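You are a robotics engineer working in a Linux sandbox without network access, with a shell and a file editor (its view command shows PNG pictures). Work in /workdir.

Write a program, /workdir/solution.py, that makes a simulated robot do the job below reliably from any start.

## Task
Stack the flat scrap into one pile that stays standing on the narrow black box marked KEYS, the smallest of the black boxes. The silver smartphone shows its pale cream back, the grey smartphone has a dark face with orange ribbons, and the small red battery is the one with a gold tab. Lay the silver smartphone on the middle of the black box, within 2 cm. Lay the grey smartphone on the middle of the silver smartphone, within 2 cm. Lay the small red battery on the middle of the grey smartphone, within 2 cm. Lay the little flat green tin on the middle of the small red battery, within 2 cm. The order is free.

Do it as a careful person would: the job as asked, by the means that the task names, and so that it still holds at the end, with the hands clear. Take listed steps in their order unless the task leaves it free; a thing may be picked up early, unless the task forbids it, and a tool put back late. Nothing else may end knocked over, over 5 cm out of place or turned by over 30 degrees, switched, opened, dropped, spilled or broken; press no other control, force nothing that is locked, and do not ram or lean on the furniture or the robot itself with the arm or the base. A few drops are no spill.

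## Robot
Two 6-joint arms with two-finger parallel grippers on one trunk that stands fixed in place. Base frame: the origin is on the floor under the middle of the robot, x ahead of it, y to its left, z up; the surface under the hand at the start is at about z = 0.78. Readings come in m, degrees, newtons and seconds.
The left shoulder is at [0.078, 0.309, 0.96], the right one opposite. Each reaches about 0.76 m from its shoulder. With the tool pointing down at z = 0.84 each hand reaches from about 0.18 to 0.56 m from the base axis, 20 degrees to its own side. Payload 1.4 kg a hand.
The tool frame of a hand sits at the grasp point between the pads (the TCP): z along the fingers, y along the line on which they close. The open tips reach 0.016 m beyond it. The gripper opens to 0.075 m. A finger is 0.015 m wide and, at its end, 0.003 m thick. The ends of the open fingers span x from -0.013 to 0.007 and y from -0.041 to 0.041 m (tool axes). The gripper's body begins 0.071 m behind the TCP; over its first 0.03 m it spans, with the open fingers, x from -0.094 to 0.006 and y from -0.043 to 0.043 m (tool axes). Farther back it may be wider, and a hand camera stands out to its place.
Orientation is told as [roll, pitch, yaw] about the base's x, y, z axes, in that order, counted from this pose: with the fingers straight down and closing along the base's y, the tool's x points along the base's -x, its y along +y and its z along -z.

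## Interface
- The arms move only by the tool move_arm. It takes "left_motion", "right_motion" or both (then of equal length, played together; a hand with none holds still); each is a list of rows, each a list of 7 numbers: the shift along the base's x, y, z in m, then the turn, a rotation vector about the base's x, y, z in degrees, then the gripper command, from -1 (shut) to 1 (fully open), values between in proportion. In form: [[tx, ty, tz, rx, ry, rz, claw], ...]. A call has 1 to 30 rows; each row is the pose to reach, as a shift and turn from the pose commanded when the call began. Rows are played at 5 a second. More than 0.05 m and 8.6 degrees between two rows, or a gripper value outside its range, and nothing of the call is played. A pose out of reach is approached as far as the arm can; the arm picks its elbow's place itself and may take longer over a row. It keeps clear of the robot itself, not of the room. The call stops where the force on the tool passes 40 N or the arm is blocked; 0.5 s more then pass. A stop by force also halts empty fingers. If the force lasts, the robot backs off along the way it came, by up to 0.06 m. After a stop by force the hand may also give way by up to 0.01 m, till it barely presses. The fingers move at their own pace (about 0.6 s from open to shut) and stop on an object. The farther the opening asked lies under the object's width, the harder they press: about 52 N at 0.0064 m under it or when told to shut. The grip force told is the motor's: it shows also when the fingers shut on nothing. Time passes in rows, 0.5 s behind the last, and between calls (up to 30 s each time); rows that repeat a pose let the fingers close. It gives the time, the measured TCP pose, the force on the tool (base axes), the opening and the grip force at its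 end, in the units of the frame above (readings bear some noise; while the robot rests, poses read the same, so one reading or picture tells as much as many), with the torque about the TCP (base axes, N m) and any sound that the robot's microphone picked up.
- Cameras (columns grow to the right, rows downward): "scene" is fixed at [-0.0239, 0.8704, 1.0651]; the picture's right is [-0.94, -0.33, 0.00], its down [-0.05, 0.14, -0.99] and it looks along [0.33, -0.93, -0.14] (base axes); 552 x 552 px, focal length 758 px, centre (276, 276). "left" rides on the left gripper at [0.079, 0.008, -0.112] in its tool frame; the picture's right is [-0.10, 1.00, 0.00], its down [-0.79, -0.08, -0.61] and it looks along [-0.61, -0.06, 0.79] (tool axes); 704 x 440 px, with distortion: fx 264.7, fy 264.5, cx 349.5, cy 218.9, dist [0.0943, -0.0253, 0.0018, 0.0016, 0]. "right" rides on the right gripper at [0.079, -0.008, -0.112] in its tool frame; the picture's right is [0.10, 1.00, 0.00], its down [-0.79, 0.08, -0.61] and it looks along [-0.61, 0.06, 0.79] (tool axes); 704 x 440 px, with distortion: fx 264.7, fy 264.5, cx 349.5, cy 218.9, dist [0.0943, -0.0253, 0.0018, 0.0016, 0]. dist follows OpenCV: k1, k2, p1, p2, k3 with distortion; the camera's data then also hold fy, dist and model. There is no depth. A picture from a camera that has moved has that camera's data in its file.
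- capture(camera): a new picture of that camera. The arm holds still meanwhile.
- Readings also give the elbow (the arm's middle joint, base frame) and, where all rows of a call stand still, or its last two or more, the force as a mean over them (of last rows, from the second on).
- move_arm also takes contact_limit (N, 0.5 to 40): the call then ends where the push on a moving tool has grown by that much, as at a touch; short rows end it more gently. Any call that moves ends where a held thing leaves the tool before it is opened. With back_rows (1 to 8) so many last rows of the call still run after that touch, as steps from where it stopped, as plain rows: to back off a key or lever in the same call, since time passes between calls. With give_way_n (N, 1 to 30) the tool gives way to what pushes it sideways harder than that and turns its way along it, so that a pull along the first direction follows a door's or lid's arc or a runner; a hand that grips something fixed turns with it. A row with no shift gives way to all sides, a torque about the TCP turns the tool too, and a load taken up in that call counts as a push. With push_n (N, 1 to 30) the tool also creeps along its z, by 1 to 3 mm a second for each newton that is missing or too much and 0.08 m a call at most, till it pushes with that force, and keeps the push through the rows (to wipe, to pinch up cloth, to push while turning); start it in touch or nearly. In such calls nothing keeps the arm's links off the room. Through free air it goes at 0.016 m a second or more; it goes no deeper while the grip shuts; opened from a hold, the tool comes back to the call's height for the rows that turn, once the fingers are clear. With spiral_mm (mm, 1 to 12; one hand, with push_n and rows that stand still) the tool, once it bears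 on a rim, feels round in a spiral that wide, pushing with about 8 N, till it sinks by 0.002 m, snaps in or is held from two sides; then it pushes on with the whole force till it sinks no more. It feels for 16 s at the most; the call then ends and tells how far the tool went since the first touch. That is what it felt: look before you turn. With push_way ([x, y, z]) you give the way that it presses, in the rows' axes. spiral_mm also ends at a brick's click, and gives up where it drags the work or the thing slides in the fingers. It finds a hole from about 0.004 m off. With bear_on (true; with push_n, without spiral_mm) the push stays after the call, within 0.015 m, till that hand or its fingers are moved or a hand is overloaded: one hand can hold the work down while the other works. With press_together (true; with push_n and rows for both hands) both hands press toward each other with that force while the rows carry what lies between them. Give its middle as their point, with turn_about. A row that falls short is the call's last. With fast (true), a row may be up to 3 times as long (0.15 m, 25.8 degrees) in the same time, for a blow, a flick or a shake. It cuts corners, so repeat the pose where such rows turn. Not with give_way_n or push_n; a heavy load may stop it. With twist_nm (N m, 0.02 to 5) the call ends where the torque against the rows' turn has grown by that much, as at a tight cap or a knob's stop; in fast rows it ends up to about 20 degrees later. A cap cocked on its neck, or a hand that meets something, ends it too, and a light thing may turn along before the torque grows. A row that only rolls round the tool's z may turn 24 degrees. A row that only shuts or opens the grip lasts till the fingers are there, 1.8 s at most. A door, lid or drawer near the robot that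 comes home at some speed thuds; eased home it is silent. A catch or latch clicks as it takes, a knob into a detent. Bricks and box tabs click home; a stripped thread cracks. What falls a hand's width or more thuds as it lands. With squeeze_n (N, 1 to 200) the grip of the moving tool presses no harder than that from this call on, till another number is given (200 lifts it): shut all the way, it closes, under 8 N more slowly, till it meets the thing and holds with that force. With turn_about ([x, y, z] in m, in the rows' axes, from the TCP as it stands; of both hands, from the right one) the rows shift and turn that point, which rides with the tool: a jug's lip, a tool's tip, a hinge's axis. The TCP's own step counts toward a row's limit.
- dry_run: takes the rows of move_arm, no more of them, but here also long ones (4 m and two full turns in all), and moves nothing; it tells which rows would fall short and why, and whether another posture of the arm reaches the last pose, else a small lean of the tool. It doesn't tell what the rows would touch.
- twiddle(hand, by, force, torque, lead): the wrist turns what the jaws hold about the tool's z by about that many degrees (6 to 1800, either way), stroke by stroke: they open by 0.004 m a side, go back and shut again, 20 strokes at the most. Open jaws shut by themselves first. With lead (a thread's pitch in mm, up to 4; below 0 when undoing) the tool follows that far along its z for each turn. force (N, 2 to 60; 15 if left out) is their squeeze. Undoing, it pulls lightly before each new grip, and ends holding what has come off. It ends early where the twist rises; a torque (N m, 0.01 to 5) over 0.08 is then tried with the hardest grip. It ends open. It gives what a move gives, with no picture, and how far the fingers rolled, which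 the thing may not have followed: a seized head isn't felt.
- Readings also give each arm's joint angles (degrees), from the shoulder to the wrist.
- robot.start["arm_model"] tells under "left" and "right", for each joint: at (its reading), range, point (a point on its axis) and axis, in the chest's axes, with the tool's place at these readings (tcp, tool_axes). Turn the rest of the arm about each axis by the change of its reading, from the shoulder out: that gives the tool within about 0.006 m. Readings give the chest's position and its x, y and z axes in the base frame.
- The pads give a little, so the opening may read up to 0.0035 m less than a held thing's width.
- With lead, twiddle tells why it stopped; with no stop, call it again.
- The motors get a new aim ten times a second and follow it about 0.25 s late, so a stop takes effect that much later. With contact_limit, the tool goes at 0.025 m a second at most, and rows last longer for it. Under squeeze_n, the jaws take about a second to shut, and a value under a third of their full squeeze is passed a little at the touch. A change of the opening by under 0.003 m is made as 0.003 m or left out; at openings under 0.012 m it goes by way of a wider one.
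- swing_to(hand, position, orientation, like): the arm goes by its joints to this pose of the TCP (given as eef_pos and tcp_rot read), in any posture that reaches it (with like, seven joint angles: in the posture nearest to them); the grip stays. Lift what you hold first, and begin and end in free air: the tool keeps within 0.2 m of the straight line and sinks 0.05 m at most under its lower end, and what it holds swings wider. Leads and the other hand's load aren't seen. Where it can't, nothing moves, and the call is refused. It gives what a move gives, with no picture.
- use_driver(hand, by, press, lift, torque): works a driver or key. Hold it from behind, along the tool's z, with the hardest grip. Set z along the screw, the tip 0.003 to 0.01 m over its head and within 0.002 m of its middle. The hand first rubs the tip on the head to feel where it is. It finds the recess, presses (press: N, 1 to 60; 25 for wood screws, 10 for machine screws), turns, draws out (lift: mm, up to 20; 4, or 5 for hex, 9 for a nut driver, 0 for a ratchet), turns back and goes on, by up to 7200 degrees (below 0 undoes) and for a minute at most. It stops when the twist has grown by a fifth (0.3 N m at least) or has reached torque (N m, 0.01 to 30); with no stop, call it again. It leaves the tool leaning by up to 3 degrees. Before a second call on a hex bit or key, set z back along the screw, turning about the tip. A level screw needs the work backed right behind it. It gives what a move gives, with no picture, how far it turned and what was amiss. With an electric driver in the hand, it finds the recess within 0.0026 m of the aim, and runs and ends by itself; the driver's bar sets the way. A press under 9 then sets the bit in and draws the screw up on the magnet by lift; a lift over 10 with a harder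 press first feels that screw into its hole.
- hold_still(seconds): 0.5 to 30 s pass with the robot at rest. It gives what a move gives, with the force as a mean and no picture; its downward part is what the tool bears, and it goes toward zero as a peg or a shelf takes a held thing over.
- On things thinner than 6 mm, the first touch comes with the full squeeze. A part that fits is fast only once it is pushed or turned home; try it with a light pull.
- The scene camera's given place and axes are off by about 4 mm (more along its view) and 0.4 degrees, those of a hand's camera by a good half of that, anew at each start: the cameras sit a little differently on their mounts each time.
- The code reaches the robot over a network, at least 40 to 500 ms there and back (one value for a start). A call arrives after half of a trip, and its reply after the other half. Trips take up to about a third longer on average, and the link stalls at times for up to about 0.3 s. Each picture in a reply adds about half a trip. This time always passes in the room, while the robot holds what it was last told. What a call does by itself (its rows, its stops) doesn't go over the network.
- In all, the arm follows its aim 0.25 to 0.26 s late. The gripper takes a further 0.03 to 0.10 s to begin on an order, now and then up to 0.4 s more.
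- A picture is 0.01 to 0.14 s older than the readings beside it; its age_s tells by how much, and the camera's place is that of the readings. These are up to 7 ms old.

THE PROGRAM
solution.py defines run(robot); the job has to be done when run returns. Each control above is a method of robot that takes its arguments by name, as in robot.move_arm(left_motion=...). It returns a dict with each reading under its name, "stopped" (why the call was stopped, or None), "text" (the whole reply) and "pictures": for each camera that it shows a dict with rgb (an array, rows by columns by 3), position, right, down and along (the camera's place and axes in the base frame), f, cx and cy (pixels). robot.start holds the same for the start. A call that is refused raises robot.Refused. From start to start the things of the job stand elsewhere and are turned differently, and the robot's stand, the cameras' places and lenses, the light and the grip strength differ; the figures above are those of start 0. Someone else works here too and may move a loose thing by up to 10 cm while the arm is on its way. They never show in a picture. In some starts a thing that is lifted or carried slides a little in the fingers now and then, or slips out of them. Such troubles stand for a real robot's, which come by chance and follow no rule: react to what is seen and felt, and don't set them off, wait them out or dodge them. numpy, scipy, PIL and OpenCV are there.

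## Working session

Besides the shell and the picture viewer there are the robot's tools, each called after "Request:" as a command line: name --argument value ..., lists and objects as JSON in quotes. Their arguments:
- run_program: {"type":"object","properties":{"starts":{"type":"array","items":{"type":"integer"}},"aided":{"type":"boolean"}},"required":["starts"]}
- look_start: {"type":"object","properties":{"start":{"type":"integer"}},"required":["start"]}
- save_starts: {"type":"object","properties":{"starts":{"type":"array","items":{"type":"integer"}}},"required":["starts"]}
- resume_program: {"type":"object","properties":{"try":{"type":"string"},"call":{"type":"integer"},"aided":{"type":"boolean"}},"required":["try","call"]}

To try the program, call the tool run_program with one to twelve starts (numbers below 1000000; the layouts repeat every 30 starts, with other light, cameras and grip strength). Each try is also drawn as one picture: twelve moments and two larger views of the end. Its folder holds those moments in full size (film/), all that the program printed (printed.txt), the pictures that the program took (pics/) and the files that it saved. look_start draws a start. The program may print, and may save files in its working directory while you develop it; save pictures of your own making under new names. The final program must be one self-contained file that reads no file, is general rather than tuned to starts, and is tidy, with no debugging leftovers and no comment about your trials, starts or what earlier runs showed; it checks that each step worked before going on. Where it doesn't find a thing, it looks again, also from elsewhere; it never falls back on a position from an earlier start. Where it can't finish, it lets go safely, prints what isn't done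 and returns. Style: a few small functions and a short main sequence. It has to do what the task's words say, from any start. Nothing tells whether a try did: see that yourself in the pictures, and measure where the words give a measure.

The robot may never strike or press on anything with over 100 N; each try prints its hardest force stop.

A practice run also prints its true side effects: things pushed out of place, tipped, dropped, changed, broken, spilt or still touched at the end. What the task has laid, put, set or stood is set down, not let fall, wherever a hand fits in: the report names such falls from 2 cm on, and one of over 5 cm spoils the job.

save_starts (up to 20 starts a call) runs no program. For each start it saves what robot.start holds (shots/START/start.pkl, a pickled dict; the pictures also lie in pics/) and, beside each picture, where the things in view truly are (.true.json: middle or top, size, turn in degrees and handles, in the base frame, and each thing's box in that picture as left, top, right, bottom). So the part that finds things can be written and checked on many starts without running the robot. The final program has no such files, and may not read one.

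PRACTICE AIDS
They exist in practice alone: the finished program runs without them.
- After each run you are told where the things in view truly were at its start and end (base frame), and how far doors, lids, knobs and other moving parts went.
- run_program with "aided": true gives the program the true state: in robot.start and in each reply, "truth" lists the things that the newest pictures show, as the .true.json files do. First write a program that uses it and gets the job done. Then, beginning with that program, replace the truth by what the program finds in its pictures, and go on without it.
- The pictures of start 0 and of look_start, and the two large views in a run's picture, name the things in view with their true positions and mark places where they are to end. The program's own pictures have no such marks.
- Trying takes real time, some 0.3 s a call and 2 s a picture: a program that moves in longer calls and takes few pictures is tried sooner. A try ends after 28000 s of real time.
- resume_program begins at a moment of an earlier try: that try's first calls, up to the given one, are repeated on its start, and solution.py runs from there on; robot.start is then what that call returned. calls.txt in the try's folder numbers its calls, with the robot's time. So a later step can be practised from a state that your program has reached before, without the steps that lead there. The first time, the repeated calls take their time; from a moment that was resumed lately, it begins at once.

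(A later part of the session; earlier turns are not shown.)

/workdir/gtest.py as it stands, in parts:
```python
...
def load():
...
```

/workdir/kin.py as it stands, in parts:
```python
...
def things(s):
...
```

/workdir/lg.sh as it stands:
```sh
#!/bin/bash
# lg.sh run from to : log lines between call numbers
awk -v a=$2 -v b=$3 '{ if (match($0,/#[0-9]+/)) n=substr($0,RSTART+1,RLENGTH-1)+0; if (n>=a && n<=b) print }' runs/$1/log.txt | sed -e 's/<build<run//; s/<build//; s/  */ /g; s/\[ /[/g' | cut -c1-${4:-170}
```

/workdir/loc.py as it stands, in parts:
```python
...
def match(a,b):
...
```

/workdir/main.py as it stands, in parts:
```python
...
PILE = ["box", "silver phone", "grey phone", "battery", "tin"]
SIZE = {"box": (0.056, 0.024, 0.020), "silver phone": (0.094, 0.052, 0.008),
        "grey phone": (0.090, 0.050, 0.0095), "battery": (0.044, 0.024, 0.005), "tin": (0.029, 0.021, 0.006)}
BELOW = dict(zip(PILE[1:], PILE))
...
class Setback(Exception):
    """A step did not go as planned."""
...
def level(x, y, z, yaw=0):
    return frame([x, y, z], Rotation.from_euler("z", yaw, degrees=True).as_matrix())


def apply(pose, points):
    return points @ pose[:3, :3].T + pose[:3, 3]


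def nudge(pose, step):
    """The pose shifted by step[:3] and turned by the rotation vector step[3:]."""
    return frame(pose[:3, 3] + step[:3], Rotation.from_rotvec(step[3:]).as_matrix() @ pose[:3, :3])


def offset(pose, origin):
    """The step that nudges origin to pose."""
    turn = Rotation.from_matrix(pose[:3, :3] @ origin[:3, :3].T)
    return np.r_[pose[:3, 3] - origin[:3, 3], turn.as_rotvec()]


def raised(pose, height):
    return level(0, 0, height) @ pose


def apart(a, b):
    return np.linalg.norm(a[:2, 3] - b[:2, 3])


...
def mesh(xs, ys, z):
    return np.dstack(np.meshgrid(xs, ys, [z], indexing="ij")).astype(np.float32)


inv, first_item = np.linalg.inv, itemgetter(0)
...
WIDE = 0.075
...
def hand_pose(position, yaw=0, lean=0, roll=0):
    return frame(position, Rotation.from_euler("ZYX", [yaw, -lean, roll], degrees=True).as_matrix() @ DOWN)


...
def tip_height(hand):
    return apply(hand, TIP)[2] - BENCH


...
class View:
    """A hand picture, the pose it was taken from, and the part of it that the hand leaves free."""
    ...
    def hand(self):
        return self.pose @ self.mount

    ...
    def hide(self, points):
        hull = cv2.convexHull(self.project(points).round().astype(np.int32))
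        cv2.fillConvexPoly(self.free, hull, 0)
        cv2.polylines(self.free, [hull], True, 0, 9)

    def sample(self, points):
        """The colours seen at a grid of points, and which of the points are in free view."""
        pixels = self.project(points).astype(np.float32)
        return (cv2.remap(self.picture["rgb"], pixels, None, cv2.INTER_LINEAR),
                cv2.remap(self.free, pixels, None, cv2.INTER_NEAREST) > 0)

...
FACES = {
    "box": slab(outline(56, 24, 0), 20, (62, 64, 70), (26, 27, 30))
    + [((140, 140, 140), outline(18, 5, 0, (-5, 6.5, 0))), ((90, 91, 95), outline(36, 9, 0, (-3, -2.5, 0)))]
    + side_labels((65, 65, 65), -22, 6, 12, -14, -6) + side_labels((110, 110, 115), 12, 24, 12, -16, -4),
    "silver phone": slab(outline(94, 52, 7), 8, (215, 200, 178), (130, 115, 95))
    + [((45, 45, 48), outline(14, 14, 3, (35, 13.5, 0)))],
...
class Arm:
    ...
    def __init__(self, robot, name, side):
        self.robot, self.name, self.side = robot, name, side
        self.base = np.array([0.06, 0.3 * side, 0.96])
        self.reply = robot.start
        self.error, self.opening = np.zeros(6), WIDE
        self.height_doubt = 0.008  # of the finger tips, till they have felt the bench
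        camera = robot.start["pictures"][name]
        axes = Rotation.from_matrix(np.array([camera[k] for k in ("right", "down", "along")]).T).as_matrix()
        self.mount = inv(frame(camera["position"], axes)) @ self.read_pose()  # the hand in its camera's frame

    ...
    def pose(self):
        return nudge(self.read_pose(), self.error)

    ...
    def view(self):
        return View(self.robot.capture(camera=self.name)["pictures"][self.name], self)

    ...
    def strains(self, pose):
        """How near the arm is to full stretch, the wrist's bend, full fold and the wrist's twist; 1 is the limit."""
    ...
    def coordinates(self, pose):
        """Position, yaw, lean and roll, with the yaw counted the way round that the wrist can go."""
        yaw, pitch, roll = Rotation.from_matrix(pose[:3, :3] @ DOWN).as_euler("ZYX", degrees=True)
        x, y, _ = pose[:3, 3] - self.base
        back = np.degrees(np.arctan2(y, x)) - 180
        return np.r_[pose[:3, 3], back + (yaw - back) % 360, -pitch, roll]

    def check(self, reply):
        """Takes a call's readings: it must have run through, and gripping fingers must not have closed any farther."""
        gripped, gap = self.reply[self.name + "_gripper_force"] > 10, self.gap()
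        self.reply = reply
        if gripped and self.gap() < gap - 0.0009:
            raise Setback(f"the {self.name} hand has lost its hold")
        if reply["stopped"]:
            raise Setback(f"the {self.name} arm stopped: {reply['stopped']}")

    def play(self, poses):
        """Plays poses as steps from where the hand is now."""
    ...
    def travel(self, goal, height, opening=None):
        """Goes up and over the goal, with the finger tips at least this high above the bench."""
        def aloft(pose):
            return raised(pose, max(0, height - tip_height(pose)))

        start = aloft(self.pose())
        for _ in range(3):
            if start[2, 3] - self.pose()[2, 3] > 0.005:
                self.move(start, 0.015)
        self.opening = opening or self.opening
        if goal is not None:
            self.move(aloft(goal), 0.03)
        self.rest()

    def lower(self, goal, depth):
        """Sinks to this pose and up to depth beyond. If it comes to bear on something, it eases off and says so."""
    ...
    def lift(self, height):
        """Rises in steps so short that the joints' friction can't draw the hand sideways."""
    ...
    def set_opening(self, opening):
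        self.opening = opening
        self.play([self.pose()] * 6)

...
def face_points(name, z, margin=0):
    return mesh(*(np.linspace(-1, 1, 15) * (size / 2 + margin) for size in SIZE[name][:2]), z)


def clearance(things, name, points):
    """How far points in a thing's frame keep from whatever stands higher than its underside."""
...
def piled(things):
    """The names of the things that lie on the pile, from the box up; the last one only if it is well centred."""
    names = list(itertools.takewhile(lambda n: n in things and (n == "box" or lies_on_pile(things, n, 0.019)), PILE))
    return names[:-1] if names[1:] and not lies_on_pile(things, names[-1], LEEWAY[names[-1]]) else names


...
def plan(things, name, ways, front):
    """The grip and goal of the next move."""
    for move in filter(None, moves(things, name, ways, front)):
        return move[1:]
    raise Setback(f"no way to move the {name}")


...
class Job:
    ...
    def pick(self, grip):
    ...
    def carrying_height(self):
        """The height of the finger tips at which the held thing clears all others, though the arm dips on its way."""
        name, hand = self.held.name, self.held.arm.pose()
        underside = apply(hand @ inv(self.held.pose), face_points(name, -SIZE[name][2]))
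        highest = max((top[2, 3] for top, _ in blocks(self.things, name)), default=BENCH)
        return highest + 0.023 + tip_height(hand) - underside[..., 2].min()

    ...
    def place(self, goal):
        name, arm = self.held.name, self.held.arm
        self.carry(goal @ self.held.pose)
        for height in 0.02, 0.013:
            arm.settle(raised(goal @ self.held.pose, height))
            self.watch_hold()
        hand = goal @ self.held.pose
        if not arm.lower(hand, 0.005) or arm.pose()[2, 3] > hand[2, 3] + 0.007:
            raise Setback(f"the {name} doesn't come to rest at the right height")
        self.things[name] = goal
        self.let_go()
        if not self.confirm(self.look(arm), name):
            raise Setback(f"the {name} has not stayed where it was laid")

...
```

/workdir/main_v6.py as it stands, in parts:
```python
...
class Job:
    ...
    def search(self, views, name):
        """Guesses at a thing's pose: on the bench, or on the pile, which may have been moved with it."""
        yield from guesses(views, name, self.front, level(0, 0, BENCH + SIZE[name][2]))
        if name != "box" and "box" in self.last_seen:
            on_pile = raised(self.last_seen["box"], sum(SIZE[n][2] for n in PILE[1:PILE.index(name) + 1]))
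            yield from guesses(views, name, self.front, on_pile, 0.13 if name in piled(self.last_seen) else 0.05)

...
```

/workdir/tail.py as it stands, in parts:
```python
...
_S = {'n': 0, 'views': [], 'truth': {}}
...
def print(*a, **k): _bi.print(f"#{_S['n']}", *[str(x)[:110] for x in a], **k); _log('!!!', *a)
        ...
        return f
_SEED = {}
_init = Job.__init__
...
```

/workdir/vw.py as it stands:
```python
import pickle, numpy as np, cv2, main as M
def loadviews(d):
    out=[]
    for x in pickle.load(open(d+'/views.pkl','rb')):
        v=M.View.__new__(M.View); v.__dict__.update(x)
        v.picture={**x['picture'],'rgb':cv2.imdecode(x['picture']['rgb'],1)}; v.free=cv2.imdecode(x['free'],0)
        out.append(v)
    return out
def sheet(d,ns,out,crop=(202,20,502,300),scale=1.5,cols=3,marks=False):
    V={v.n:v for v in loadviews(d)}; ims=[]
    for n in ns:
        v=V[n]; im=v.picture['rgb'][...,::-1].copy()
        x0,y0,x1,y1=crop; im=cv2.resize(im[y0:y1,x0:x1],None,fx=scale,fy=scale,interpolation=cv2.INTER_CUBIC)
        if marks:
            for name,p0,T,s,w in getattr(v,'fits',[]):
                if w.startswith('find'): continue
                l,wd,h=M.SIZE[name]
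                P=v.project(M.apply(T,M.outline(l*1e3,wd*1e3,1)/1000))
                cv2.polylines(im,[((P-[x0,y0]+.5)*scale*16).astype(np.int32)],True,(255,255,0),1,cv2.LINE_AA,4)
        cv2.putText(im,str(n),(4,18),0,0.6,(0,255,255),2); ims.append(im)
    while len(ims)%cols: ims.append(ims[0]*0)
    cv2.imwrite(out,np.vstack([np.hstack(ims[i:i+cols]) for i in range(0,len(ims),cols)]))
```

```bash
cd /workdir && python - <<'E'
s=open('main.py').read()
def rep(a,b):
    global s
    assert s.count(a)==1,(s.count(a),a)
    s=s.replace(a,b)
rep('''        """Takes a call's readings: it must have run through, and gripping fingers must not have closed any farther."""
        gripped, gap = self.reply[self.name + "_gripper_force"] > 10, self.gap()
        self.reply = reply
        if gripped and self.gap() < gap - 0.0009:
            raise''','''        """Takes a call's readings: it must have run through, and gripping fingers must have kept their gap."""
        self.reply = reply
        if self.pinch and abs(self.gap() - self.pinch) > 0.0009:
            self.pinch = None
            raise''')
rep('''        self.error, self.opening = np.zeros(6), WIDE
''','''        self.error, self.opening, self.pinch = np.zeros(6), WIDE, None
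''')
rep('''        self.opening = opening
        self.play([self.pose()] * 6)
''','''        self.opening, self.pinch = opening, None
        self.play([self.pose()] * 6)
        if opening == 0:
            self.pinch = self.gap()
''')
rep('''        hand = goal @ self.held.pose
        if not arm.lower(hand, 0.005) or arm.pose()[2, 3] > hand[2, 3] + 0.007:
            raise Setback(f"the {name} doesn't come to rest at the right height")
        self.things[name] = goal
''','''        hand, origin = goal @ self.held.pose, self.things[name]
        self.things[name] = goal
        if not arm.lower(hand, 0.005) or arm.pose()[2, 3] > hand[2, 3] + 0.007:
            self.things[name] = origin
            raise Setback(f"the {name} doesn't come to rest at the right height")
''')
open('main.py','w').write(s)
E
cat fault.py mkfault.py; for r in 83 116 103 89 70; do grep -c "" runs/020_start$r/log.txt; done
```

```text
# ======== fault injection (aided practice only) ========
_BOXES = @BOXES@
_FAULTS = @FAULTS@
_place = Job.place
def _fplace(self, goal):
    name, arm = self.held.name, self.held.arm
    f = _S.get('fault', {})
    if name not in f or goal[2, 3] < 0.8: return _place(self, goal)
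    dx, dy, h, *on = f.pop(name)
    if on: goal = frame(self.things[on[0]][:3, 3] + [0, 0, SIZE[name][2]], goal[:3, :3])
    base = self.things[on[0] if on else BELOW[name]]
    hand = level(*(base[:2, :2] @ [dx / 1e3, dy / 1e3]), h / 1e3) @ goal @ self.held.pose
    self.carry(hand); arm.settle(hand); arm.set_opening(WIDE); arm.travel(None, tip_height(arm.pose()) + 0.04)
    print('INJECTED', name, dx, dy, h, on)
    arm.set_opening(0); raise Setback('injected')
Job.place = _fplace
_surv = Job.survey
def _fsurv(self, shift):
    try: _surv(self, shift)
    finally:
        for n, t in _S['truth'].items(): _log('TRUE', n, t)
Job.survey = _fsurv
_cap = _Proxy.__getattr__
def _fget(s, k):
    f = _cap(s, k)
    def g(**a):
        r = f(**a)
        for t in r.get('truth') or []:
            if t['name'] in ('old smartphone', 'spares box', 'small scrap battery', 'solder wick tin', 'phone display'):
                _S['truth'][t['name'] + str(round(max(t['size']), 3))] = (np.array(t['centre']) * 1e3, *[(k, v) for k, v in t.items() if k not in ('name', 'centre', 'size', 'box', 'handles')])
        return r
    return g
_Proxy.__getattr__ = _fget
_run2 = run
def run(robot):
    b = [t['centre'][:2] for t in robot.start['truth'] if t['name'] == 'spares box']
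    k = min(_BOXES, key=lambda k: np.linalg.norm(np.subtract(_BOXES[k], b[0])))
    _S['fault'] = dict(_FAULTS.get(k, {}))
    _run2(robot)

_build = Job.build
def _fbuild(self):
    if _S['n'] > 900: raise SystemExit
    _build(self)
Job.build = _fbuild
_pick = Job.pick
def _fpick(self, grip):
    if _S['n'] > 900: raise SystemExit
    _pick(self, grip)
Job.pick = _fpick
_surv2 = Job.survey
def _fsurv2(self, shift):
    _S['surveys'] = _S.get('surveys', 0) + 1
    if _S['surveys'] > 7: raise SystemExit
    _surv2(self, shift)
Job.survey = _fsurv2
_run3 = run
def run(robot):
    try: _run3(robot)
    except SystemExit: print('CAPPED')
import kin,sys
F=eval(sys.argv[1])
B={s:kin.things(s)['box']['centre'][:2] for s in F}
open('solution.py','w').write(open('main.py').read()+open('tail.py').read()+open('fault.py').read().replace('@BOXES@',repr(B)).replace('@FAULTS@',repr(F)))
397
376
425
383
382
```

```bash
cd /workdir && python - <<'E'
import glob,re,numpy as np
def vec(s): return np.array([float(x) for x in s.split()])
for d in sorted(glob.glob('runs/*/log.txt')):
    if d<'runs/008': continue
    L=open(d).read().split('\n'); hold=None; name=None; at=None; legs=[]
    for i,l in enumerate(L):
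        m=re.match(r'PLAN (silver phone|grey phone|battery|tin)',l)
        if m: name=m.group(1)
        m=re.search(r'FIT pick.*at\[(.*)\]',l)
        if m: at=vec(m.group(1))
        m=re.search(r'#(\d+) t([\d.]+) (\w) (\S+) n(\d+) ask\[(.*?)\] got\[(.*?)\].* z(-?[\d.]+) F.* o([\d.]+) g([\d.]+)',l)
        if not m: continue
        n,t,a,w,rows,ask,got,z,o,g=m.groups(); o=float(o)*1e3
        if w.startswith('set_opening<pick'): hold=o; legs=[]; continue
        if w.startswith('set_opening') or 'survey' in w: hold=None
        if hold and 'carry' in w: legs.append((rows,vec(ask).round().astype(int).tolist(),vec(got).round().astype(int).tolist()))
        if hold and o<hold-5:
            f=next((x for x in L[i:] if x.startswith('FOUND '+name)),'')
            m=re.search(r'\[(.*)\]',f)
            print(d.split('/')[1],n,name,legs,'landed',(vec(m.group(1))-at).round() if m else None); hold=None
E
```

```text
011_start31 56 silver phone [('5', [0, 0, 32], [0, 0, 30]), ('22', [7, -167, 2], [13, -168, 18])] landed [  19. -151.    0.   94.    0.    0.]
011_start55 59 silver phone [('4', [0, 0, 28], [-2, 1, 26]), ('12', [85, -172, 3], [71, -134, 14])] landed [ 53. -92.   0.  24.   0.   0.]
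012_start32 56 silver phone [('5', [0, 0, 34], [4, -2, 38])] landed [ 2. -2.  0. -3.  0.  0.]
013_start32 118 battery [('8', [0, 0, 58], [2, 0, 58]), ('17', [-127, -106, 0], [-35, -29, 5])] landed [-24. -36.   0. -13.   0.   0.]
014_start38 53 silver phone [('5', [0, 0, 36], [-1, 0, 38])] landed [-2.  0.  0.  4.  0.  0.]
014_start38 173 grey phone [('5', [0, 0, 37], [2, 1, 39])] landed [ 7.  2.  0. -3.  0.  0.]
014_start45 117 grey phone [('6', [0, 0, 38], [2, 2, 40])] landed [-1.  1.  0.  1.  0.  0.]
014_start45 167 grey phone [('5', [0, 0, 37], [0, 0, 37])] landed [-2. -2.  0.  1.  0.  0.]
014_start53 55 silver phone [('5', [0, 0, 34], [0, 0, 33]), ('25', [-55, -133, 1], [-51, -134, 12]), ('25', [-59, -132, -10], [-55, -127, -7])] landed [ -98. -251.   20.  157.    0.    0.]
016_start10 53 silver phone [('5', [0, 0, 36], [2, -1, 35]), ('13', [-13, -214, 1], [-6, -153, 16])] landed [  0. -99.   0.  -5.   0.   0.]
016_start10 177 silver phone [('5', [0, 0, 34], [-1, -1, 34])] landed [-4. -2.  0. -1.  0.  0.]
016_start10 1289 grey phone [('6', [0, 0, 38], [1, 1, 43])] landed [-4. 12.  0. 13.  1. -0.]
016_start8 54 silver phone [('5', [0, 0, 34], [-1, 0, 32]), ('27', [-102, -48, 0], [-6, -6, 9])] landed [ -6.  -1.   0. -14.   0.   0.]
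018_start75 50 silver phone [('6', [0, 0, 39], [-1, 0, 36]), ('18', [12, -181, 2], [16, -131, 10])] landed [ 11. -99.   2. -41.  -0.   7.]
018_start80 150 grey phone [('6', [0, 0, 40], [1, 0, 40])] landed [-8. -7.  0.  1.  0.  0.]
018_start93 179 grey phone [('6', [0, 0, 44], [2, 2, 44])] landed [ -6. -10.   1.   8.  -1.   0.]
020_start67 54 silver phone [('6', [0, 0, 39], [1, -1, 40])] landed [ 1. -3.  0. -2.  0.  0.]
```

```bash
cd /workdir && cat vptest.py; cat plantest.py | head -50; ./lg.sh 020_start67 45 92 170 | grep -v "settle<pick"
```

```text
import sys,pickle,numpy as np,main as M,kin,vw
from main import *
np.set_printoptions(precision=0,suppress=True)
class R: pass
NAMES={'box':'box','silver phone':'silver','grey phone':'grey','battery':'battery','tin':'tin'}
for s in map(int,sys.argv[1:]):
    r=R(); r.start=pickle.load(open(f'shots/{s%30}/start.pkl','rb'))
    job=M.Job(r); th=kin.things(s%30)
    job.things=things={n:M.level(*th[k]['centre'][:2],M.BENCH+M.SIZE[n][2],th[k]['yaw']) for n,k in NAMES.items()}
    job.front=things['grey phone'][0,3]-0.085; out=[]
    while len(piled(things))<5:
        g,goal=plan(things,PILE[len(piled(things))],job.ways,job.front)
        if goal[2,3]>0.8:
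            job.held=g; a=g.arm; a.reply=dict(a.reply); a.reply[a.name+'_opening']=g.width
            v=View(r.start['pictures'][a.name],a); v.hide(apply(v.hand()@inv(g.pose),np.vstack([f for _,f in FACES[g.name]])/1000))
            hand=goal@g.pose; n=BELOW[g.name]; tried=[]
            for k in range(2):
                p=job.viewpoint(v,hand,n,tried); tried.append(p)
                top=apply(things[n],mesh(*(np.linspace(-1,1,15)*(x/2+0.003) for x in SIZE[n][:2]),0))
                d=(p-hand)[:2,3]; u=unit(hand[:2,0])
                out.append(f"{g.name[:3] if k==0 else '/'} {np.array([d@u,u[0]*d[1]-u[1]*d[0]])*1e3} v{v.sample(apply(v.hand()@inv(p),top))[1].mean():.2f} s{max(a.strains(p)):.1f}")
        things[g.name]=goal
    print(s,' '.join(out))
import sys,time,pickle,numpy as np, main as M, kin
from multiprocessing import Pool
class R: pass
NAMES={'box':'box','silver phone':'silver','grey phone':'grey','battery':'battery','tin':'tin'}
def one(s):
    r=R(); r.start=pickle.load(open(f'shots/{s%30}/start.pkl','rb'))
    job=M.Job(r); th=kin.things(s%30)
    things={n:M.level(*th[k]['centre'][:2],M.BENCH+M.SIZE[n][2],th[k]['yaw']) for n,k in NAMES.items()}
    front=things['grey phone'][0,3]-0.085
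    rng=np.random.default_rng(s)
    if s>=30:
        for a in job.arms: a.error=np.r_[rng.normal(0,0.005,3),rng.normal(0,0.04,3)]
    out=[]; t=time.time()
    for _ in range(10):
        k=len(M.piled(things))
        if k==5: break
        try: g,goal=M.plan(things,M.PILE[k],job.ways,front)
        except M.Setback as e: out.append('FAIL '+str(e)); break
        e=M.Rotation.from_matrix(g.pose[:3,:3]@M.DOWN).as_euler('ZYX',degrees=True).round().astype(int)
        rel=np.degrees(M.offset(goal,things[M.BELOW[g.name]])[5])
        out.append(f"{g.name[:3]} {g.arm.name[0]} {e[0]},{-e[1]}{' narrow' if g.opening-g.width<0.02 else ''} c{M.grip_cost(things,g):.1f} "+(f"t{rel:.0f}" if goal[2,3]>0.8 else f"SPOT{goal[:2,3].round(2)}"))
        things[g.name]=goal
    return f"{s}: "+' | '.join(out)+f" {time.time()-t:.0f}s"
if __name__=='__main__':
    with Pool(2) as p:
        for l in p.map(one,range(int(sys.argv[1]),int(sys.argv[2]))): print(l)
 #45 t95.9 l set_opening<pick n6 ask[0. 0. 0.] got[-1. 0.2 -0.3] rot[-0. 0.2 0.1] z-0.3 F[-0.1, 0.4, 2.6] o0.0512 g57.1
LOOK #46 specks 423 change[-0.2 -0.6 -0.1 -0. -0.1 -0.1] err[2.2 8.2 -1.9 0.8 2.6 2. ] tipz -0.4
 FIT pick silver phone s=0.90 own[-0.4 -2.7 0. 0. 0. -0.4] at[436.4 187.8 788. -89. 0. 0. ]
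CORRECT left [-2.4 -0.1 -0. ] -> [-2.4 -6.9 137.6]
 #47 t98.1 l lift<pick n2 ask[0. 0. 4.] got[-0.1 0.1 0.3] rot[0.1 0. -0. ] z-0.1 F[0.6, -0.5, 0.9] o0.0512 g57.3
 #48 t99.4 l lift<pick n2 ask[0.1 -0.1 4. ] got[-0.5 -0.1 0.3] rot[0.1 0.1 -0.1] z0.2 F[-0.1, 1.1, -1.0] o0.0512 g56.4
 #49 t100.7 l lift<pick n2 ask[0.6 0. 4. ] got[-1.5 1.2 0.5] rot[0.3 0.5 -0. ] z0.7 F[-0.2, 0.9, -2.3] o0.0512 g56.8
 #50 t102.0 l lift<pick n2 ask[2.1 -1.2 4. ] got[-0.6 -0.8 0.6] rot[0.3 0.6 -0.1] z1.3 F[2.4, -0.1, -2.5] o0.0512 g57.0
 #51 t103.3 l lift<pick n2 ask[2.7 -0.4 4. ] got[0.4 0.9 3. ] rot[0.1 0.4 -0. ] z4.3 F[0.3, -0.2, -3.0] o0.0512 g56.8
 #52 t104.6 l lift<pick n2 ask[2.3 -1.3 4. ] got[4.4 -2.4 4.9] rot[-0.1 -0.1 -0.1] z9.1 F[5.6, -2.6, -3.7] o0.0512 g56.5
LOOK #53 specks 452 change[-0.3 0.2 -1.2 -0. 0.2 0.1] err[-0.5 8.4 -3.1 0.8 2.8 2.1] tipz 7.9
 guess silver phone s=0.89 at[438.2 187. 796.4 -89.1 -0.1 -0.1]
 #54 t108.8 l move<travel<carry n6 ask[0. 0. 38.8] got[1.1 -0.8 39.5] rot[-0. 0. -0.] z47.4 F[-0.4, -0.2, 0.0] o0.0 g30.1 clock: 108.8
left_eef_pos: [0.4399, 0.1746, 0.8466]
left_tcp_rot: [2.7, -1.1, -90.6]
left_wrist_force: [-0.4, -0.2, 0.0]
left_ft_torque: [0.01, -0.02, 0.04]
left_opening: 0.0
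left_gripper_force: 30.1
left_joint angles: [24.1, 34.1, 0.0, 91.0, 52.0, 90.0, -66.6]
left_elbow: [0.2131, 0.232, 1.179]
right_eef_pos: [0.2772, -0.4204, 0.9818]
right_tcp_rot: [-0.2, -0.2, -0.2]
right_wrist_force: [-0.6, -0
!!! Setback: the left hand has lost its hold.
 #56 t112.5 l move<travel<park n7 ask[0. 0. 52.6] got[-2. 1.3 45.5] rot[0.4 1. -0. ] z93.0 F[-0.3, 0.4, -2.1] o0.004 g0.0
 #57 t113.8 l move<travel<park n2 ask[2. -1.3 7.1] got[2.2 -0.9 6.9] rot[-0. 0. -0.1] z99.8 F[-0.4, 0.1, -2.2] o0.004 g0.0
 #58 t118.9 l move<travel<park n21 ask[-159.6 236.6 84.1] got[-158.3 233.9 87.2] rot[4.2 2.5 -0.7] z187.4 F[0.7, -0.8, -1.7] o0.004 g0.1
 #60 t125.3 r move<travel<survey n21 ask[5.5 366.5 -13. ] got[8.1 362.9 -11.5] rot[0.2 -0.5 -0.1] z175.5 F[-2.2, -2.9, -1.5] o0.075 g0.0
 #63 t130.6 r move<travel<survey n11 ask[167.4 -76.5 -11.6] got[163.6 -72.4 -9.2] rot[-0.3 0.5 -0.7] z165.5 F[-2.6, 0.5, -0.7] o0.075 g0.0
 #66 t136.2 r move<travel<survey n12 ask[-156.2 -114. 17.6] got[-150.5 -114. 13.1] rot[-0.2 -0.4 0.3] z179.5 F[2.8, 1.7, 1.3] o0.075 g0.1
 #69 t141.5 r move<travel<park n11 ask[-15.6 -180. 4.5] got[-19.4 -178.9 5.7] rot[0.7 0.1 0. ] z185.2 F[-1.8, 2.3, -1.5] o0.075 g0.0
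 #71 t148.0 l move<travel<survey n21 ask[-1.4 -367.4 -13.2] got[-1.8 -364.7 -8. ] rot[0.3 -0.6 0.7] z179.1 F[-2.6, 3.5, -1.8] o0.075 g0.1
 #74 t153.4 l move<travel<survey n11 ask[170.4 77.4 -15.2] got[168.3 74.5 -13.4] rot[0.2 -0.5 -0. ] z164.7 F[-5.7, 3.6, -2.3] o0.075 g0.1
 #77 t158.9 l move<travel<survey n12 ask[-158. 112.9 18.1] got[-153.5 113.3 14.4] rot[0.1 0.4 0.5] z180.3 F[1.9, -1.3, 1.2] o0.075 g0.0
 #80 t164.2 l move<travel<park n11 ask[-14.5 179.6 3.8] got[-17.6 180.8 4.5] rot[0.2 0. 0.2] z184.7 F[-2.9, -3.0, -1.7] o0.075 g0.0
SURVEY 23926 front 0.34
 guess tin s=0.80 at[568.8 -52.5 786. 170.8 0. 0. ]
 guess battery s=0.84 at[452.7 50.5 785. -88.8 0. 0. ]
 guess grey phone s=0.75 at[431.1 -175.4 789.5 -88.5 0. 0. ]
 guess silver phone s=0.82 at[437.5 185.1 788. -91.3 0. 0. ]
 guess box s=0.77 at[416.4 -66.8 800. 77.4 0. 0. ]
FOUND box [416.4 -66.8 800. 77.4 0. 0. ]
FOUND silver phone [437.5 185.1 788. -91.3 0. 0. ]
FOUND grey phone [431.1 -175.4 789.5 -88.5 0. 0. ]
FOUND battery [452.7 50.5 785. -88.8 0. 0. ]
FOUND tin [568.8 -52.5 786. 170.8 0. 0. ]
PLAN silver phone left [180. 0. 0.] open 0.074 strain [-1.7 -1.3 -4. 0.2] [0.5 -0.2 -6.3 0.5] to [416.4 -66.8 808. -117.6 0. 0. ] cpu 1.0
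 #82 t176.8 l move<travel<pick n22 ask[157.5 -228.3 -111.9] got[156.5 -226.5 -109.9] rot[4. -0.2 -0.7] z76.6 F[-3.0, 1.0, -0.7] o0.075 g0.1
LOOK #84 specks 1019 change[-2.5 -2.1 -0.3 -1.9 0.5 0. ] err[0.1 0.4 -1.2 0.1 2.6 2.3] tipz 76.5
 guess silver phone s=0.94 at[437.4 185.1 788. -91.4 0. 0. ]
LOOK #87 specks 412 change[-0.2 -1.8 -0.3 -0. -0. -0.3] err[-0.1 -1.4 -1.5 0. 2.6 2.1] tipz 34.8
 guess silver phone s=0.92 at[527.2 145.8 788. -91.5 0. 0. ]
 guess silver phone s=0.76 at[527.3 145.4 788. 88.4 0. 0. ]
 guess silver phone s=0.52 at[527.7 165.3 788. 88.7 0. 0. ]
 guess silver phone s=0.58 at[526.6 126.5 788. -92.2 0. 0. ]
 guess silver phone s=0.49 at[526.9 133.7 788. 88.1 0. 0. ]
 guess silver phone s=0.47 at[528.2 177.5 788. 88.5 0. 0. ]
 guess silver phone s=0.55 at[526.5 121.5 788. -91.9 0. 0. ]
 guess silver phone s=0.44 at[528.2 176.2 788. -91.7 0. 0. ]
!!! Setback: the silver phone has moved.
 #88 t188.2 l move<travel<park n8 ask[0. 0. 65.2] got[-5.9 2.1 52.4] rot[0.2 1.9 -0. ] z87.2 F[0.4, -1.0, -2.5] o0.075 g0.0
 #89 t189.7 l move<travel<park n3 ask[5.9 -2.1 12.8] got[6.7 -1.6 14.6] rot[-0. 0. -0.1] z101.8 F[0.8, -0.8, -1.4] o0.075 g0.0
 #90 t194.8 l move<travel<park n21 ask[-158.7 234.8 82.2] got[-156.4 232.4 85.3] rot[-3.8 3.3 0.2] z187.6 F[0.4, 0.2, -1.0] o0.075 g0.1
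 #92 t200.9 r move<travel<survey n19 ask[-26.6 329.1 -10.1] got[-25.5 322.9 -9.8] rot[-0.4 -0.2 0.6] z174.3 F[-2.8, -3.5, -0.9] o0.075 g0.0
```

```bash
cd /workdir && export OMP_NUM_THREADS=1 OPENBLAS_NUM_THREADS=1 && cat > pathtest.py <<'E'
import sys,pickle,numpy as np,main as M,kin
from main import *
from multiprocessing import Pool
class R: pass
NAMES={'box':'box','silver phone':'silver','grey phone':'grey','battery':'battery','tin':'tin'}
def vp(self, view, hand, name, now, w):
    def cost(pose):
        hidden = 1 - view.sample(apply(view.hand() @ inv(pose), top))[1].mean()
        detour = 10 * apart(pose, hand) + abs(offset(pose, hand)[5]) + w*apart(pose, now)
        distance = 10 * apart(pose @ inv(view.mount), self.things[name])
        strain = max(0, *self.held.arm.strains(pose))
        return 10 * hidden + detour + distance + strain ** 4
    top = apply(self.things[name], face_points(name, 0, 0.01))
    shifts, rise = np.linspace(-0.105, 0.105, 15), self.carrying_height() - tip_height(hand)
    places = [nudge(hand, np.array([x, y, rise, 0, 0, turn])) for x in shifts for y in shifts for turn in (-0.5, 0, 0.5)]
    return min((pose for pose in places if pose[0, 3] > self.front + 0.025), key=cost, default=hand)
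def one(s):
    r=R(); r.start=pickle.load(open(f'shots/{s%30}/start.pkl','rb'))
    job=M.Job(r); th=kin.things(s%30)
    job.things=things={n:M.level(*th[k]['centre'][:2],M.BENCH+M.SIZE[n][2],th[k]['yaw']) for n,k in NAMES.items()}
    job.front=things['grey phone'][0,3]-0.085; out=[]
    while len(piled(things))<5:
        g,goal=plan(things,PILE[len(piled(things))],job.ways,job.front)
        if goal[2,3]>0.8:
            job.held=g; a=g.arm; a.reply=dict(a.reply); a.reply[a.name+'_opening']=g.width
            v=View(r.start['pictures'][a.name],a); v.hide(apply(v.hand()@inv(g.pose),np.vstack([f for _,f in FACES[g.name]])/1000))
            hand=goal@g.pose; n=BELOW[g.name]; now=things[g.name]@g.pose
            row=[]
            for w in (0,5,10):
                p=vp(job,v,hand,n,now,w)
                top=apply(things[n],mesh(*(np.linspace(-1,1,15)*(x/2+0.003) for x in SIZE[n][:2]),0))
                vis=v.sample(apply(v.hand()@inv(p),top))[1].mean()
                line=np.linspace(a.coordinates(now),a.coordinates(p),40); over=0
                for q in line:
                    T=hand_pose(q[:3],*q[3:])@inv(g.pose); T[2,3]=0.785
                    pile={k:things[k] for k in piled(things)}
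                    over+=clearance(pile|{g.name:T},g.name,face_points(g.name,0))<0.001
                row+=[apart(p,now)*1e3,over/40,vis,max(a.strains(p))]
            out.append((g.name,row))
        things[g.name]=goal
    return out
if __name__=='__main__':
    np.set_printoptions(precision=2,suppress=True,linewidth=200)
    with Pool(2) as p: O=sum(p.map(one,range(30)),[])
    for n in PILE[1:]:
        A=np.array([r for k,r in O if k==n]); print(n,len(A),'mean',A.mean(0),'minvis',A[:,2::4].min(0))
E
python pathtest.py
```

```text
silver phone 30 mean [223.32   0.1    0.99   0.14 204.57   0.05   0.99   0.1  192.99   0.02   0.99   0.08] minvis [0.84 0.84 0.84]
grey phone 30 mean [100.62   0.14   1.    -0.1   88.29   0.11   1.    -0.19  71.89   0.05   1.    -0.38] minvis [0.99 1.   1.  ]
battery 30 mean [174.52   0.35   1.    -0.09 141.5    0.21   1.    -0.08 122.77   0.14   1.    -0.11] minvis [0.94 0.96 0.97]
tin 30 mean [151.43   0.38   1.    -0.29 137.54   0.3    1.    -0.22 129.59   0.24   1.    -0.22] minvis [1. 1. 1.]
```

```bash
cd /workdir && python - <<'E'
s=open('main.py').read()
def rep(a,b):
    global s
    assert s.count(a)==1,(s.count(a),a)
    s=s.replace(a,b)
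rep('''            detour = 10 * apart(pose, hand) + abs(offset(pose, hand)[5])
''','''            detour = 10 * (apart(view.hand(), pose) + apart(pose, hand)) + abs(offset(pose, hand)[5])
''')
open('main.py','w').write(s)
E
cp main.py main_v9.py
cat > inj1.py <<'E'

# ======== injection: the grey phone drops at the first lift and only its display is caught again ========
_pick1 = Job.pick
def _ipick(self, grip):
    _pick1(self, grip)
    if grip.name == 'grey phone' and not _S.get('done'):
        _S['done'] = True; arm = grip.arm; p = arm.pinch
        arm.pinch = None
        at = raised(self.things[grip.name] @ self.held.pose, 0.0085)
        arm.set_opening(arm.gap() + 0.004); arm.lower(at, 0); arm.set_opening(0)
        print('INJECTED gap', arm.gap(), tip_height(arm.pose()))
        arm.pinch = p; arm.lift(0.004)
Job.pick = _ipick
E
cat main.py tail.py inj1.py | sed "s/^_SEED = {}/_SEED = {'box': (416.4,-66.8,800,77.4), 'silver phone': (416.6,-63.4,808,-100.5)}/" > solution.py; sed -n 184,190p runs/020_start67/calls.txt
```

```text
184 356.2 s hold_still
185 356.6 s capture
186 360.0 s move_arm
187 363.9 s move_arm
188 367.8 s move_arm
189 369.2 s hold_still
190 374.5 s move_arm
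```

Request:
resume_program --try "020_start67" --call 189

```text
start 67: the program ran to its end; ended at 1046 s after 381 calls; force stops 0; side effects: none; picture: runs/021_start67/film.png
truly, at the start (base frame, m): old smartphone middle [0.439, 0.188, 0.784], turned -90.0 degrees; spares box middle [0.409, -0.063, 0.79], turned 76.0 degrees; old smartphone middle [0.42, -0.17, 0.783], turned -90.0 degrees; small scrap battery middle [0.448, 0.052, 0.782], turned -90.0 degrees; solder wick tin middle [0.56, -0.053, 0.783], turned -11.0 degrees; phone display middle [0.42, -0.168, 0.795], turned -93.0 degrees; iron cord middle [0.652, -0.302, 0.786]; USB cable plug middle [0.718, 0.228, 0.898], turned -92.0 degrees; USB cable middle [0.72, 0.232, 1.118]
truly, at the end (base frame, m): old smartphone middle [0.412, -0.06, 0.804], turned -102.0 degrees; spares box middle [0.41, -0.063, 0.79], turned 76.0 degrees; old smartphone middle [0.409, -0.063, 0.811], turned -107.0 degrees; small scrap battery middle [0.412, -0.065, 0.82], turned -41.0 degrees; solder wick tin middle [0.413, -0.064, 0.826], turned -40.0 degrees; phone display middle [0.415, -0.055, 0.823], turned -106.0 degrees; iron cord middle [0.652, -0.302, 0.786]; soldering iron middle [0.665, -0.574, 0.811], turned 0.0 degrees; masking tape roll middle [0.718, 0.349, 0.928], turned 0.0 degrees
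truly, parts that move: station heat knob turns from -120 (shut) to 120 (open) degrees: -120 at the start, -120 to -120 on the way, -120 at the end; station power switch turns from -10 (shut) to 10 (open) degrees: -10 at the start, -10 to -10 on the way, -10 at the end
#50 Setback: the right hand has lost its hold.
#92 midway
#95 midway
#97 midway
#122 INJECTED gap 0.0 0.012516414280587806
#123 Setback: the right hand has lost its hold.
#379 The pile stands.
```

```bash
cd /workdir && export OMP_NUM_THREADS=1 OPENBLAS_NUM_THREADS=1 && ./lg.sh 021_start67 40 125 150 | grep -v "settle<pick\|survey n\|park n\|guess" ; python - <<'E'
import vw
V=vw.loadviews('runs/021_start67'); ns=[v.n for v in V if 30<=v.n<=200]; print(ns)
E
```

```text
 #40 t459.0 r lower<straddle<pick n2 ask[0. 0. -2.] got[0.1 0. -0.1] rot[0. -0.1 0. ] z1.4 F[-2.2, -0.4, 4.5] o0.0719 g0.0
 #41 t460.3 r lower<straddle<pick n2 ask[0. 0. -2.] got[0.1 -0.1 -0.1] rot[-0.1 -0. -0. ] z1.3 F[-1.9, -0.7, 4.5] o0.0719 g0.1
 #42 t461.6 r lower<straddle<pick n2 ask[0. 0. 8.] got[-0.2 -0.2 0.3] rot[-0. 0.1 -0. ] z1.6 F[-2.3, -0.6, 1.0] o0.0719 g0.0
CORRECT right [0. 0. -1.6] -> [0.9 -6.5 138.1]
 #43 t463.9 r set_opening<pick n6 ask[0. 0. 0.] got[0.3 0.1 0.4] rot[0.1 0.2 0.1] z0.4 F[-3.9, -1.0, 1.6] o0.0491 g57.1
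LOOK #44 specks 327 change[-0.1 0.7 0.1 -0. -0.1 0.2] err[4.2 -5.3 0.4 1.3 -3.2 -2.3] tipz 0.5
 FIT pick grey phone s=0.77 own[0.7 -0.7 0. 0. 0. 3. ] at[430. -175.3 789.5 -85.3 0. 0. ]
CORRECT right [1. 0. -0.] -> [-0.2 -6.6 138. ]
 #45 t466.1 r lift<pick n2 ask[0. 0. 4.] got[-0.1 1. 0.4] rot[-0.1 -0.1 0.1] z0.9 F[3.4, 0.5, -1.1] o0.0491 g57.2
 #46 t467.4 r lift<pick n2 ask[0.1 -1. 4. ] got[-0.5 -1.3 0.1] rot[-0.1 0.1 -0. ] z1.0 F[0.6, -0.3, -1.4] o0.0491 g57.0
 #47 t468.7 r lift<pick n2 ask[0.6 0.3 4. ] got[-1.1 -0.5 0.4] rot[-0.1 0.4 -0. ] z1.4 F[4.7, 2.4, -4.1] o0.0491 g56.6
 #48 t469.9 r lift<pick n2 ask[1.7 0.8 4. ] got[-1.3 -0.7 3.1] rot[-0.4 1. -0. ] z4.6 F[0.0, 0.5, -3.8] o0.0491 g57.1
 #49 t471.2 r lift<pick n2 ask[3. 1.5 4. ] got[2.5 1.4 2.5] rot[-0. 0.3 -0. ] z7.0 F[0.9, 1.7, -3.6] o0.0491 g56.7
 #50 t472.8 r lift<pick n2 ask[0.5 0.1 4. ] got[1.4 0.7 5. ] rot[0.2 -0.1 0. ] z12.0 F[-0.6, -1.4, -0.5] o0.0172 g56.6 clock: 472.8
left_eef_pos: [0.278, 0.4207, 0.9815]
left_tcp_rot: [0.5, -0.2, 0.0]
left_wrist_force: [-1.7, -1.1, 0.2]
left_ft_torque: [0.01, 0.03, 0.07]
left_opening: 0.075
left_gripper_force: 0.1
left_joint angles: [-24.5, 3.2, 0.0, 100.9, 75.5, 90.4, -24.5]
left_elbow: [0.092, 0.314, 1.224]
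right_eef_pos: [0.4256, -0.1669, 0.8076]
right_tcp_rot: [3.7, 1.1, 94.6]
right_wrist_force: [-0.6, -1.4, -
!!! Setback: the right hand has lost its hold.
 #52 t475.4 r lower<put_down<run n2 ask[-0.1 -0.3 -4.6] got[-0.7 -0.6 -0.2] rot[0.3 -0.3 0.5] z11.7 F[-3.2, -0.9, 1.4] o0.017 g57.0
 #53 t476.7 r lower<put_down<run n2 ask[0. 0. -4.5] got[0.1 0.1 -0.2] rot[-0.1 -0.1 -0. ] z11.5 F[-1.0, -0.4, 3.8] o0.017 g56.6
 #54 t478.0 r lower<put_down<run n2 ask[0. 0. -4.4] got[0. 0.1 -0.1] rot[0. 0. 0.] z11.4 F[-2.1, -1.0, 6.2] o0.017 g56.9
 #55 t479.3 r lower<put_down<run n2 ask[0. 0. -4.4] got[0.1 -0.1 -0.1] rot[0. 0. 0.] z11.3 F[-1.7, 0.2, 7.6] o0.017 g56.3
 #56 t480.6 r lower<put_down<run n2 ask[0. 0. 17.8] got[-1. -0.2 1.9] rot[-0.2 0.4 -0.1] z13.2 F[-3.7, -1.6, 0.6] o0.017 g57.0
 #57 t481.9 r lift<let_go<put_down n2 ask[0. 0. 1.2] got[0.7 -0.1 0.3] rot[0. -0.1 -0.1] z13.5 F[-3.3, -1.2, 0.1] o0.0169 g57.0
 #58 t483.2 r lift<let_go<put_down n2 ask[-0.7 0.1 1.2] got[-0.2 0. 0.3] rot[0. -0.1 -0.1] z13.8 F[-2.0, -0.9, 0.6] o0.0169 g57.2
 #59 t484.5 r lift<let_go<put_down n2 ask[-0.5 0.1 1.2] got[-0.8 0.3 0.1] rot[0. 0. -0.1] z13.9 F[-0.3, -0.6, -0.8] o0.0169 g56.7
 #60 t485.8 r lift<let_go<put_down n2 ask[0.3 -0.2 1.2] got[-1. -0.7 0.6] rot[-0.2 0.4 -0.1] z14.5 F[-2.9, -1.6, -0.5] o0.0169 g56.9
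 #61 t488.1 r set_opening<let_go<put_down n6 ask[0. 0. 0.] got[0.3 -0.1 0. ] rot[0.1 -0.1 0. ] z14.5 F[-0.6, -0.7, -0.3] o0.0309 g0.0
 #62 t489.4 r lift<let_go<put_down n2 ask[0. 0. 4.] got[-1.5 -0.3 1. ] rot[-0.2 0.4 -0. ] z15.5 F[-0.6, -0.7, -1.6] o0.0309 g0.0
 #63 t490.7 r lift<let_go<put_down n2 ask[1.5 0.3 4. ] got[1.9 0.5 4. ] rot[-0.2 0.4 -0. ] z19.5 F[-0.9, 0.5, -0.5] o0.0309 g0.1
 #64 t492.2 r lift<let_go<put_down n2 ask[-0.4 -0.2 4. ] got[1.3 0.2 4.6] rot[0.3 -0.1 -0.2] z24.1 F[2.8, 2.0, -0.4] o0.0309 g0.0
 #65 t494.1 r move<travel<let_go n5 ask[0. 0. 30.] got[-1.6 -0.6 28. ] rot[-0.1 -0. 0.1] z52.1 F[0.2, 0.0, -2.4] o0.0309 g0.2
SURVEY 23907 front 0.337
 FIT find_all<survey<run box s=-0.00 own[1.2 -0.5 0. 0. 0. -1.4] at[417.2 -65.7 800. 76. 0. 0. ]
FOUND box [416.4 -66.8 800. 77.4 0. 0. ]
FOUND silver phone [416.7 -63.6 808. -100.4 0. 0. ]
FOUND grey phone [417.3 -177.6 789.5 -87. 0. 0. ]
FOUND battery [452.8 50.5 785. -88.6 0. 0. ]
FOUND tin [568.7 -52.4 786. -8.8 0. 0. ]
PLAN grey phone right [0. 0. 0.] open 0.072 strain [-1.5 -1. -4.2 0.2] [0.2 -0. -6. -3.3] to [416.7 -63.6 817.5 79.6 0. 0. ] cpu 0.7
 #90 t558.9 r move<travel<pick n21 ask[148.8 232.2 -110.4] got[148.9 227.2 -108.1] rot[4.3 -0.5 0.3] z77.9 F[-2.4, -0.6, 0.3] o0.072 g0.1
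LOOK #92 specks 890 change[15.8 -4.9 2. -1.7 -0.8 -0.1] err[14.1 -3. 2.8 0.2 -3.3 -2.7] tipz 79.7
 MIDWAY [-0. 7.5 0. 0. 0. -0. ]
!!! midway
LOOK #95 specks 528 change[-0.2 0.8 -0.4 0.1 -0.1 0.1] err[14. -2.2 2.4 0.3 -3.4 -2.6] tipz 34.4
 MIDWAY [0. 7.5 0. 0. 0. -0. ]
!!! midway
LOOK #97 specks 403 change[-0.4 -0.1 -0.2 0.1 -0. 0. ] err[13.6 -2.3 2.1 0.4 -3.4 -2.6] tipz 15.1
 MIDWAY [0. 7.5 0. 0. 0. 0. ]
!!! midway
 #98 t575.2 r lower<straddle<pick n2 ask[0.7 -0.6 -6. ] got[-2.1 -1. -8. ] rot[-0.3 0.8 -0.1] z7.1 F[-1.7, -0.3, 0.3] o0.072 g0.1
 #99 t576.5 r lower<straddle<pick n2 ask[2.8 0.4 -2.9] got[4.8 0.9 -1.5] rot[-0.1 -0.3 -0.2] z5.6 F[-1.1, 0.1, 0.7] o0.072 g0.1
 #100 t577.8 r lower<straddle<pick n2 ask[-2. -0.5 -2.3] got[-0.8 -0.3 -2.1] rot[-0. -0.3 0.1] z3.5 F[0.3, 0.1, 1.1] o0.072 g0.1
 #101 t579.1 r lower<straddle<pick n2 ask[0. 0. -2.] got[0.2 0.1 -1.2] rot[0. 0. 0.] z2.3 F[0.0, 0.5, 1.3] o0.072 g0.0
 #102 t580.4 r lower<straddle<pick n2 ask[0. 0. -2.] got[-0.5 -0.3 -2.4] rot[0. 0. 0.] z-0.1 F[0.1, 0.7, 1.2] o0.072 g0.1
 #103 t581.7 r lower<straddle<pick n2 ask[0. 0. -2.] got[0.1 0. 0. ] rot[0. 0. 0.] z-0.1 F[-1.4, 0.0, 3.8] o0.072 g0.1
 #104 t583.0 r lower<straddle<pick n2 ask[0. 0. -2.] got[0. 0. -0.1] rot[0. 0. 0.] z-0.2 F[-1.9, -0.5, 4.4] o0.072 g0.0
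 #105 t584.3 r lower<straddle<pick n2 ask[0. 0. 4.] got[0. -0.2 0.1] rot[0. 0. -0.1] z-0.1 F[-0.2, -0.8, 1.9] o0.072 g0.1
CORRECT right [0. 0. 0.1] -> [-0.2 -6.5 138. ]
 #106 t586.8 r set_opening<pick n6 ask[0. 0. 0.] got[-0.5 0.2 0. ] rot[0.1 0.2 0.1] z0.0 F[-1.8, 0.3, 2.0] o0.0491 g56.9
LOOK #107 specks 343 change[-0.4 1.1 -0.1 -0.1 0. 0.2] err[13.2 -1.2 2.1 0.3 -3.4 -2.4] tipz -0.1
 FIT pick grey phone s=0.84 own[-2.9 -1.1 0. 0. 0. 2.9] at[422.8 -174.5 789.5 -84.3 0. 0. ]
CORRECT right [-1.2 -0.1 -0. ] -> [-1.4 -6.6 137.9]
 #108 t589.2 r lift<pick n2 ask[0. 0. 4.] got[-0.3 0. -0.2] rot[0. 0. 0.] z-0.3 F[-2.3, -0.3, -0.1] o0.0491 g57.2
 #109 t590.5 r lift<pick n2 ask[0.3 0. 4. ] got[-1.5 -0.5 0.7] rot[-0.1 0.4 -0. ] z0.4 F[-1.0, -0.1, -2.6] o0.0491 g56.8
 #110 t591.8 r lift<pick n2 ask[1.8 0.5 4. ] got[-1.3 -0.5 0.6] rot[-0.2 0.8 -0. ] z1.0 F[4.2, 0.7, -2.1] o0.0491 g57.7
 #111 t593.1 r lift<pick n2 ask[3.1 1. 4. ] got[1.6 0.5 3.1] rot[-0.1 0.4 -0. ] z4.1 F[1.4, 0.1, -2.4] o0.0491 g56.7
 #112 t594.4 r lift<pick n2 ask[1.5 0.5 4. ] got[0.4 -0.1 2.9] rot[-0.1 0.3 -0. ] z7.0 F[3.3, 0.7, -2.9] o0.0491 g57.4
 #113 t595.6 r lift<pick n2 ask[1.1 0.6 4. ] got[0.2 0.8 3. ] rot[-0.1 0.3 0.1] z10.0 F[0.7, 0.2, -3.7] o0.0491 g57.5
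 #114 t597.9 r set_opening n6 ask[0. 0. 0.] got[0.9 0.1 2. ] rot[0.1 -0.4 0. ] z12.0 F[0.6, 0.1, -2.1] o0.0532 g0.0
 #115 t599.2 r lower n2 ask[0. 0. -2.] got[1. -0.1 -0.1] rot[0. -0.2 -0.1] z11.9 F[0.0, 0.0, -0.9] o0.0532 g0.0
 #116 t600.4 r lower n2 ask[0. 0. -2.] got[2. 0.2 0.1] rot[0. -0.4 0. ] z12.0 F[-0.3, 0.2, -0.4] o0.0532 g0.1
 #117 t601.7 r lower n2 ask[0. 0. -2.] got[1.3 0.5 0. ] rot[0.1 -0.4 0. ] z12.0 F[-0.4, -0.6, 0.2] o0.0532 g0.0
 #118 t603.0 r lower n2 ask[0. 0. -2.] got[1.4 0.6 0.1] rot[0. -0.3 0.1] z12.1 F[-0.2, -0.7, 0.1] o0.0532 g0.0
 #119 t604.3 r lower n2 ask[0. 0. -2.] got[1.9 0.3 -0.5] rot[0.1 -0.5 -0.1] z11.7 F[-0.7, 0.0, 1.2] o0.0532 g0.0
 #120 t605.6 r lower n2 ask[0. 0. -2.] got[1.2 0. -0.2] rot[0. -0.2 -0. ] z11.5 F[0.1, 0.3, 1.8] o0.0532 g0.0
 #121 t606.9 r lower n2 ask[0. 0. 12.] got[-7.2 -1.8 0.7] rot[-0.3 1.7 -0. ] z12.1 F[-0.4, 0.2, -1.5] o0.0532 g0.1
 #122 t609.2 r set_opening n6 ask[0. 0. 0.] got[0.1 0.3 0.4] rot[-0. -0.1 0.4] z12.5 F[0.2, 0.9, -2.1] o0.0 g39.1
!!! INJECTED gap 0.0 0.012516414280587806
 #123 t610.5 r lift n2 ask[0. 0. 4.] got[1.4 -0.1 4.1] rot[0.1 -0.2 0. ] z16.6 F[3.0, 1.0, -3.1] o0.0 g39.6
!!! Setback: the right hand has lost its hold.
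[33, 44, 70, 73, 76, 81, 84, 87, 92, 95, 97, 107, 128, 131, 134, 139, 142, 145, 150, 155, 158, 169, 176, 180, 184, 189]
```

```bash
cd /workdir && ls runs/021_start67 runs/020_start83 && cat summ.py && cat runs/020_start83/printed.txt | head
```

```text
runs/020_start83:
calls.txt
film
film.png
log.txt
pics
printed.txt
solution.py
views.pkl

runs/021_start67:
calls.txt
film
film.png
log.txt
pics
printed.txt
solution.py
views.pkl
import pickle,json,glob,numpy as np
for s in range(30):
    st=pickle.load(open(f'shots/{s}/start.pkl','rb'))
    th={}
    for c in ['right','left','scene']:
        for t in json.load(open(f'shots/{s}/pics/000_{c}.true.json'))['things']:
            k=(t['name'],tuple(t['centre']))
            th.setdefault(k,[t,''])[1]+=c[0]
    print('START',s,st['left_eef_pos'],st['right_eef_pos'],st['chest position'],st['chest axes'][0],st['pictures']['scene']['position'],st['pictures']['right']['f'])
    for k,(t,c) in sorted(th.items()):
        if t['name'] in('old smartphone','spares box','small scrap battery','solder wick tin','phone display'):
            print('   ',t['name'],t['centre'],t['size'],t['yaw'],t['tilt'],t['foot_top_z'],c)
    print('    other:',[(t['name'],t['centre'][:2]) for k,(t,c) in th.items() if t['name'] not in('old smartphone','spares box','small scrap battery','solder wick tin','phone display') and t['centre'][0]<0.56])
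#320 The pile stands.
```

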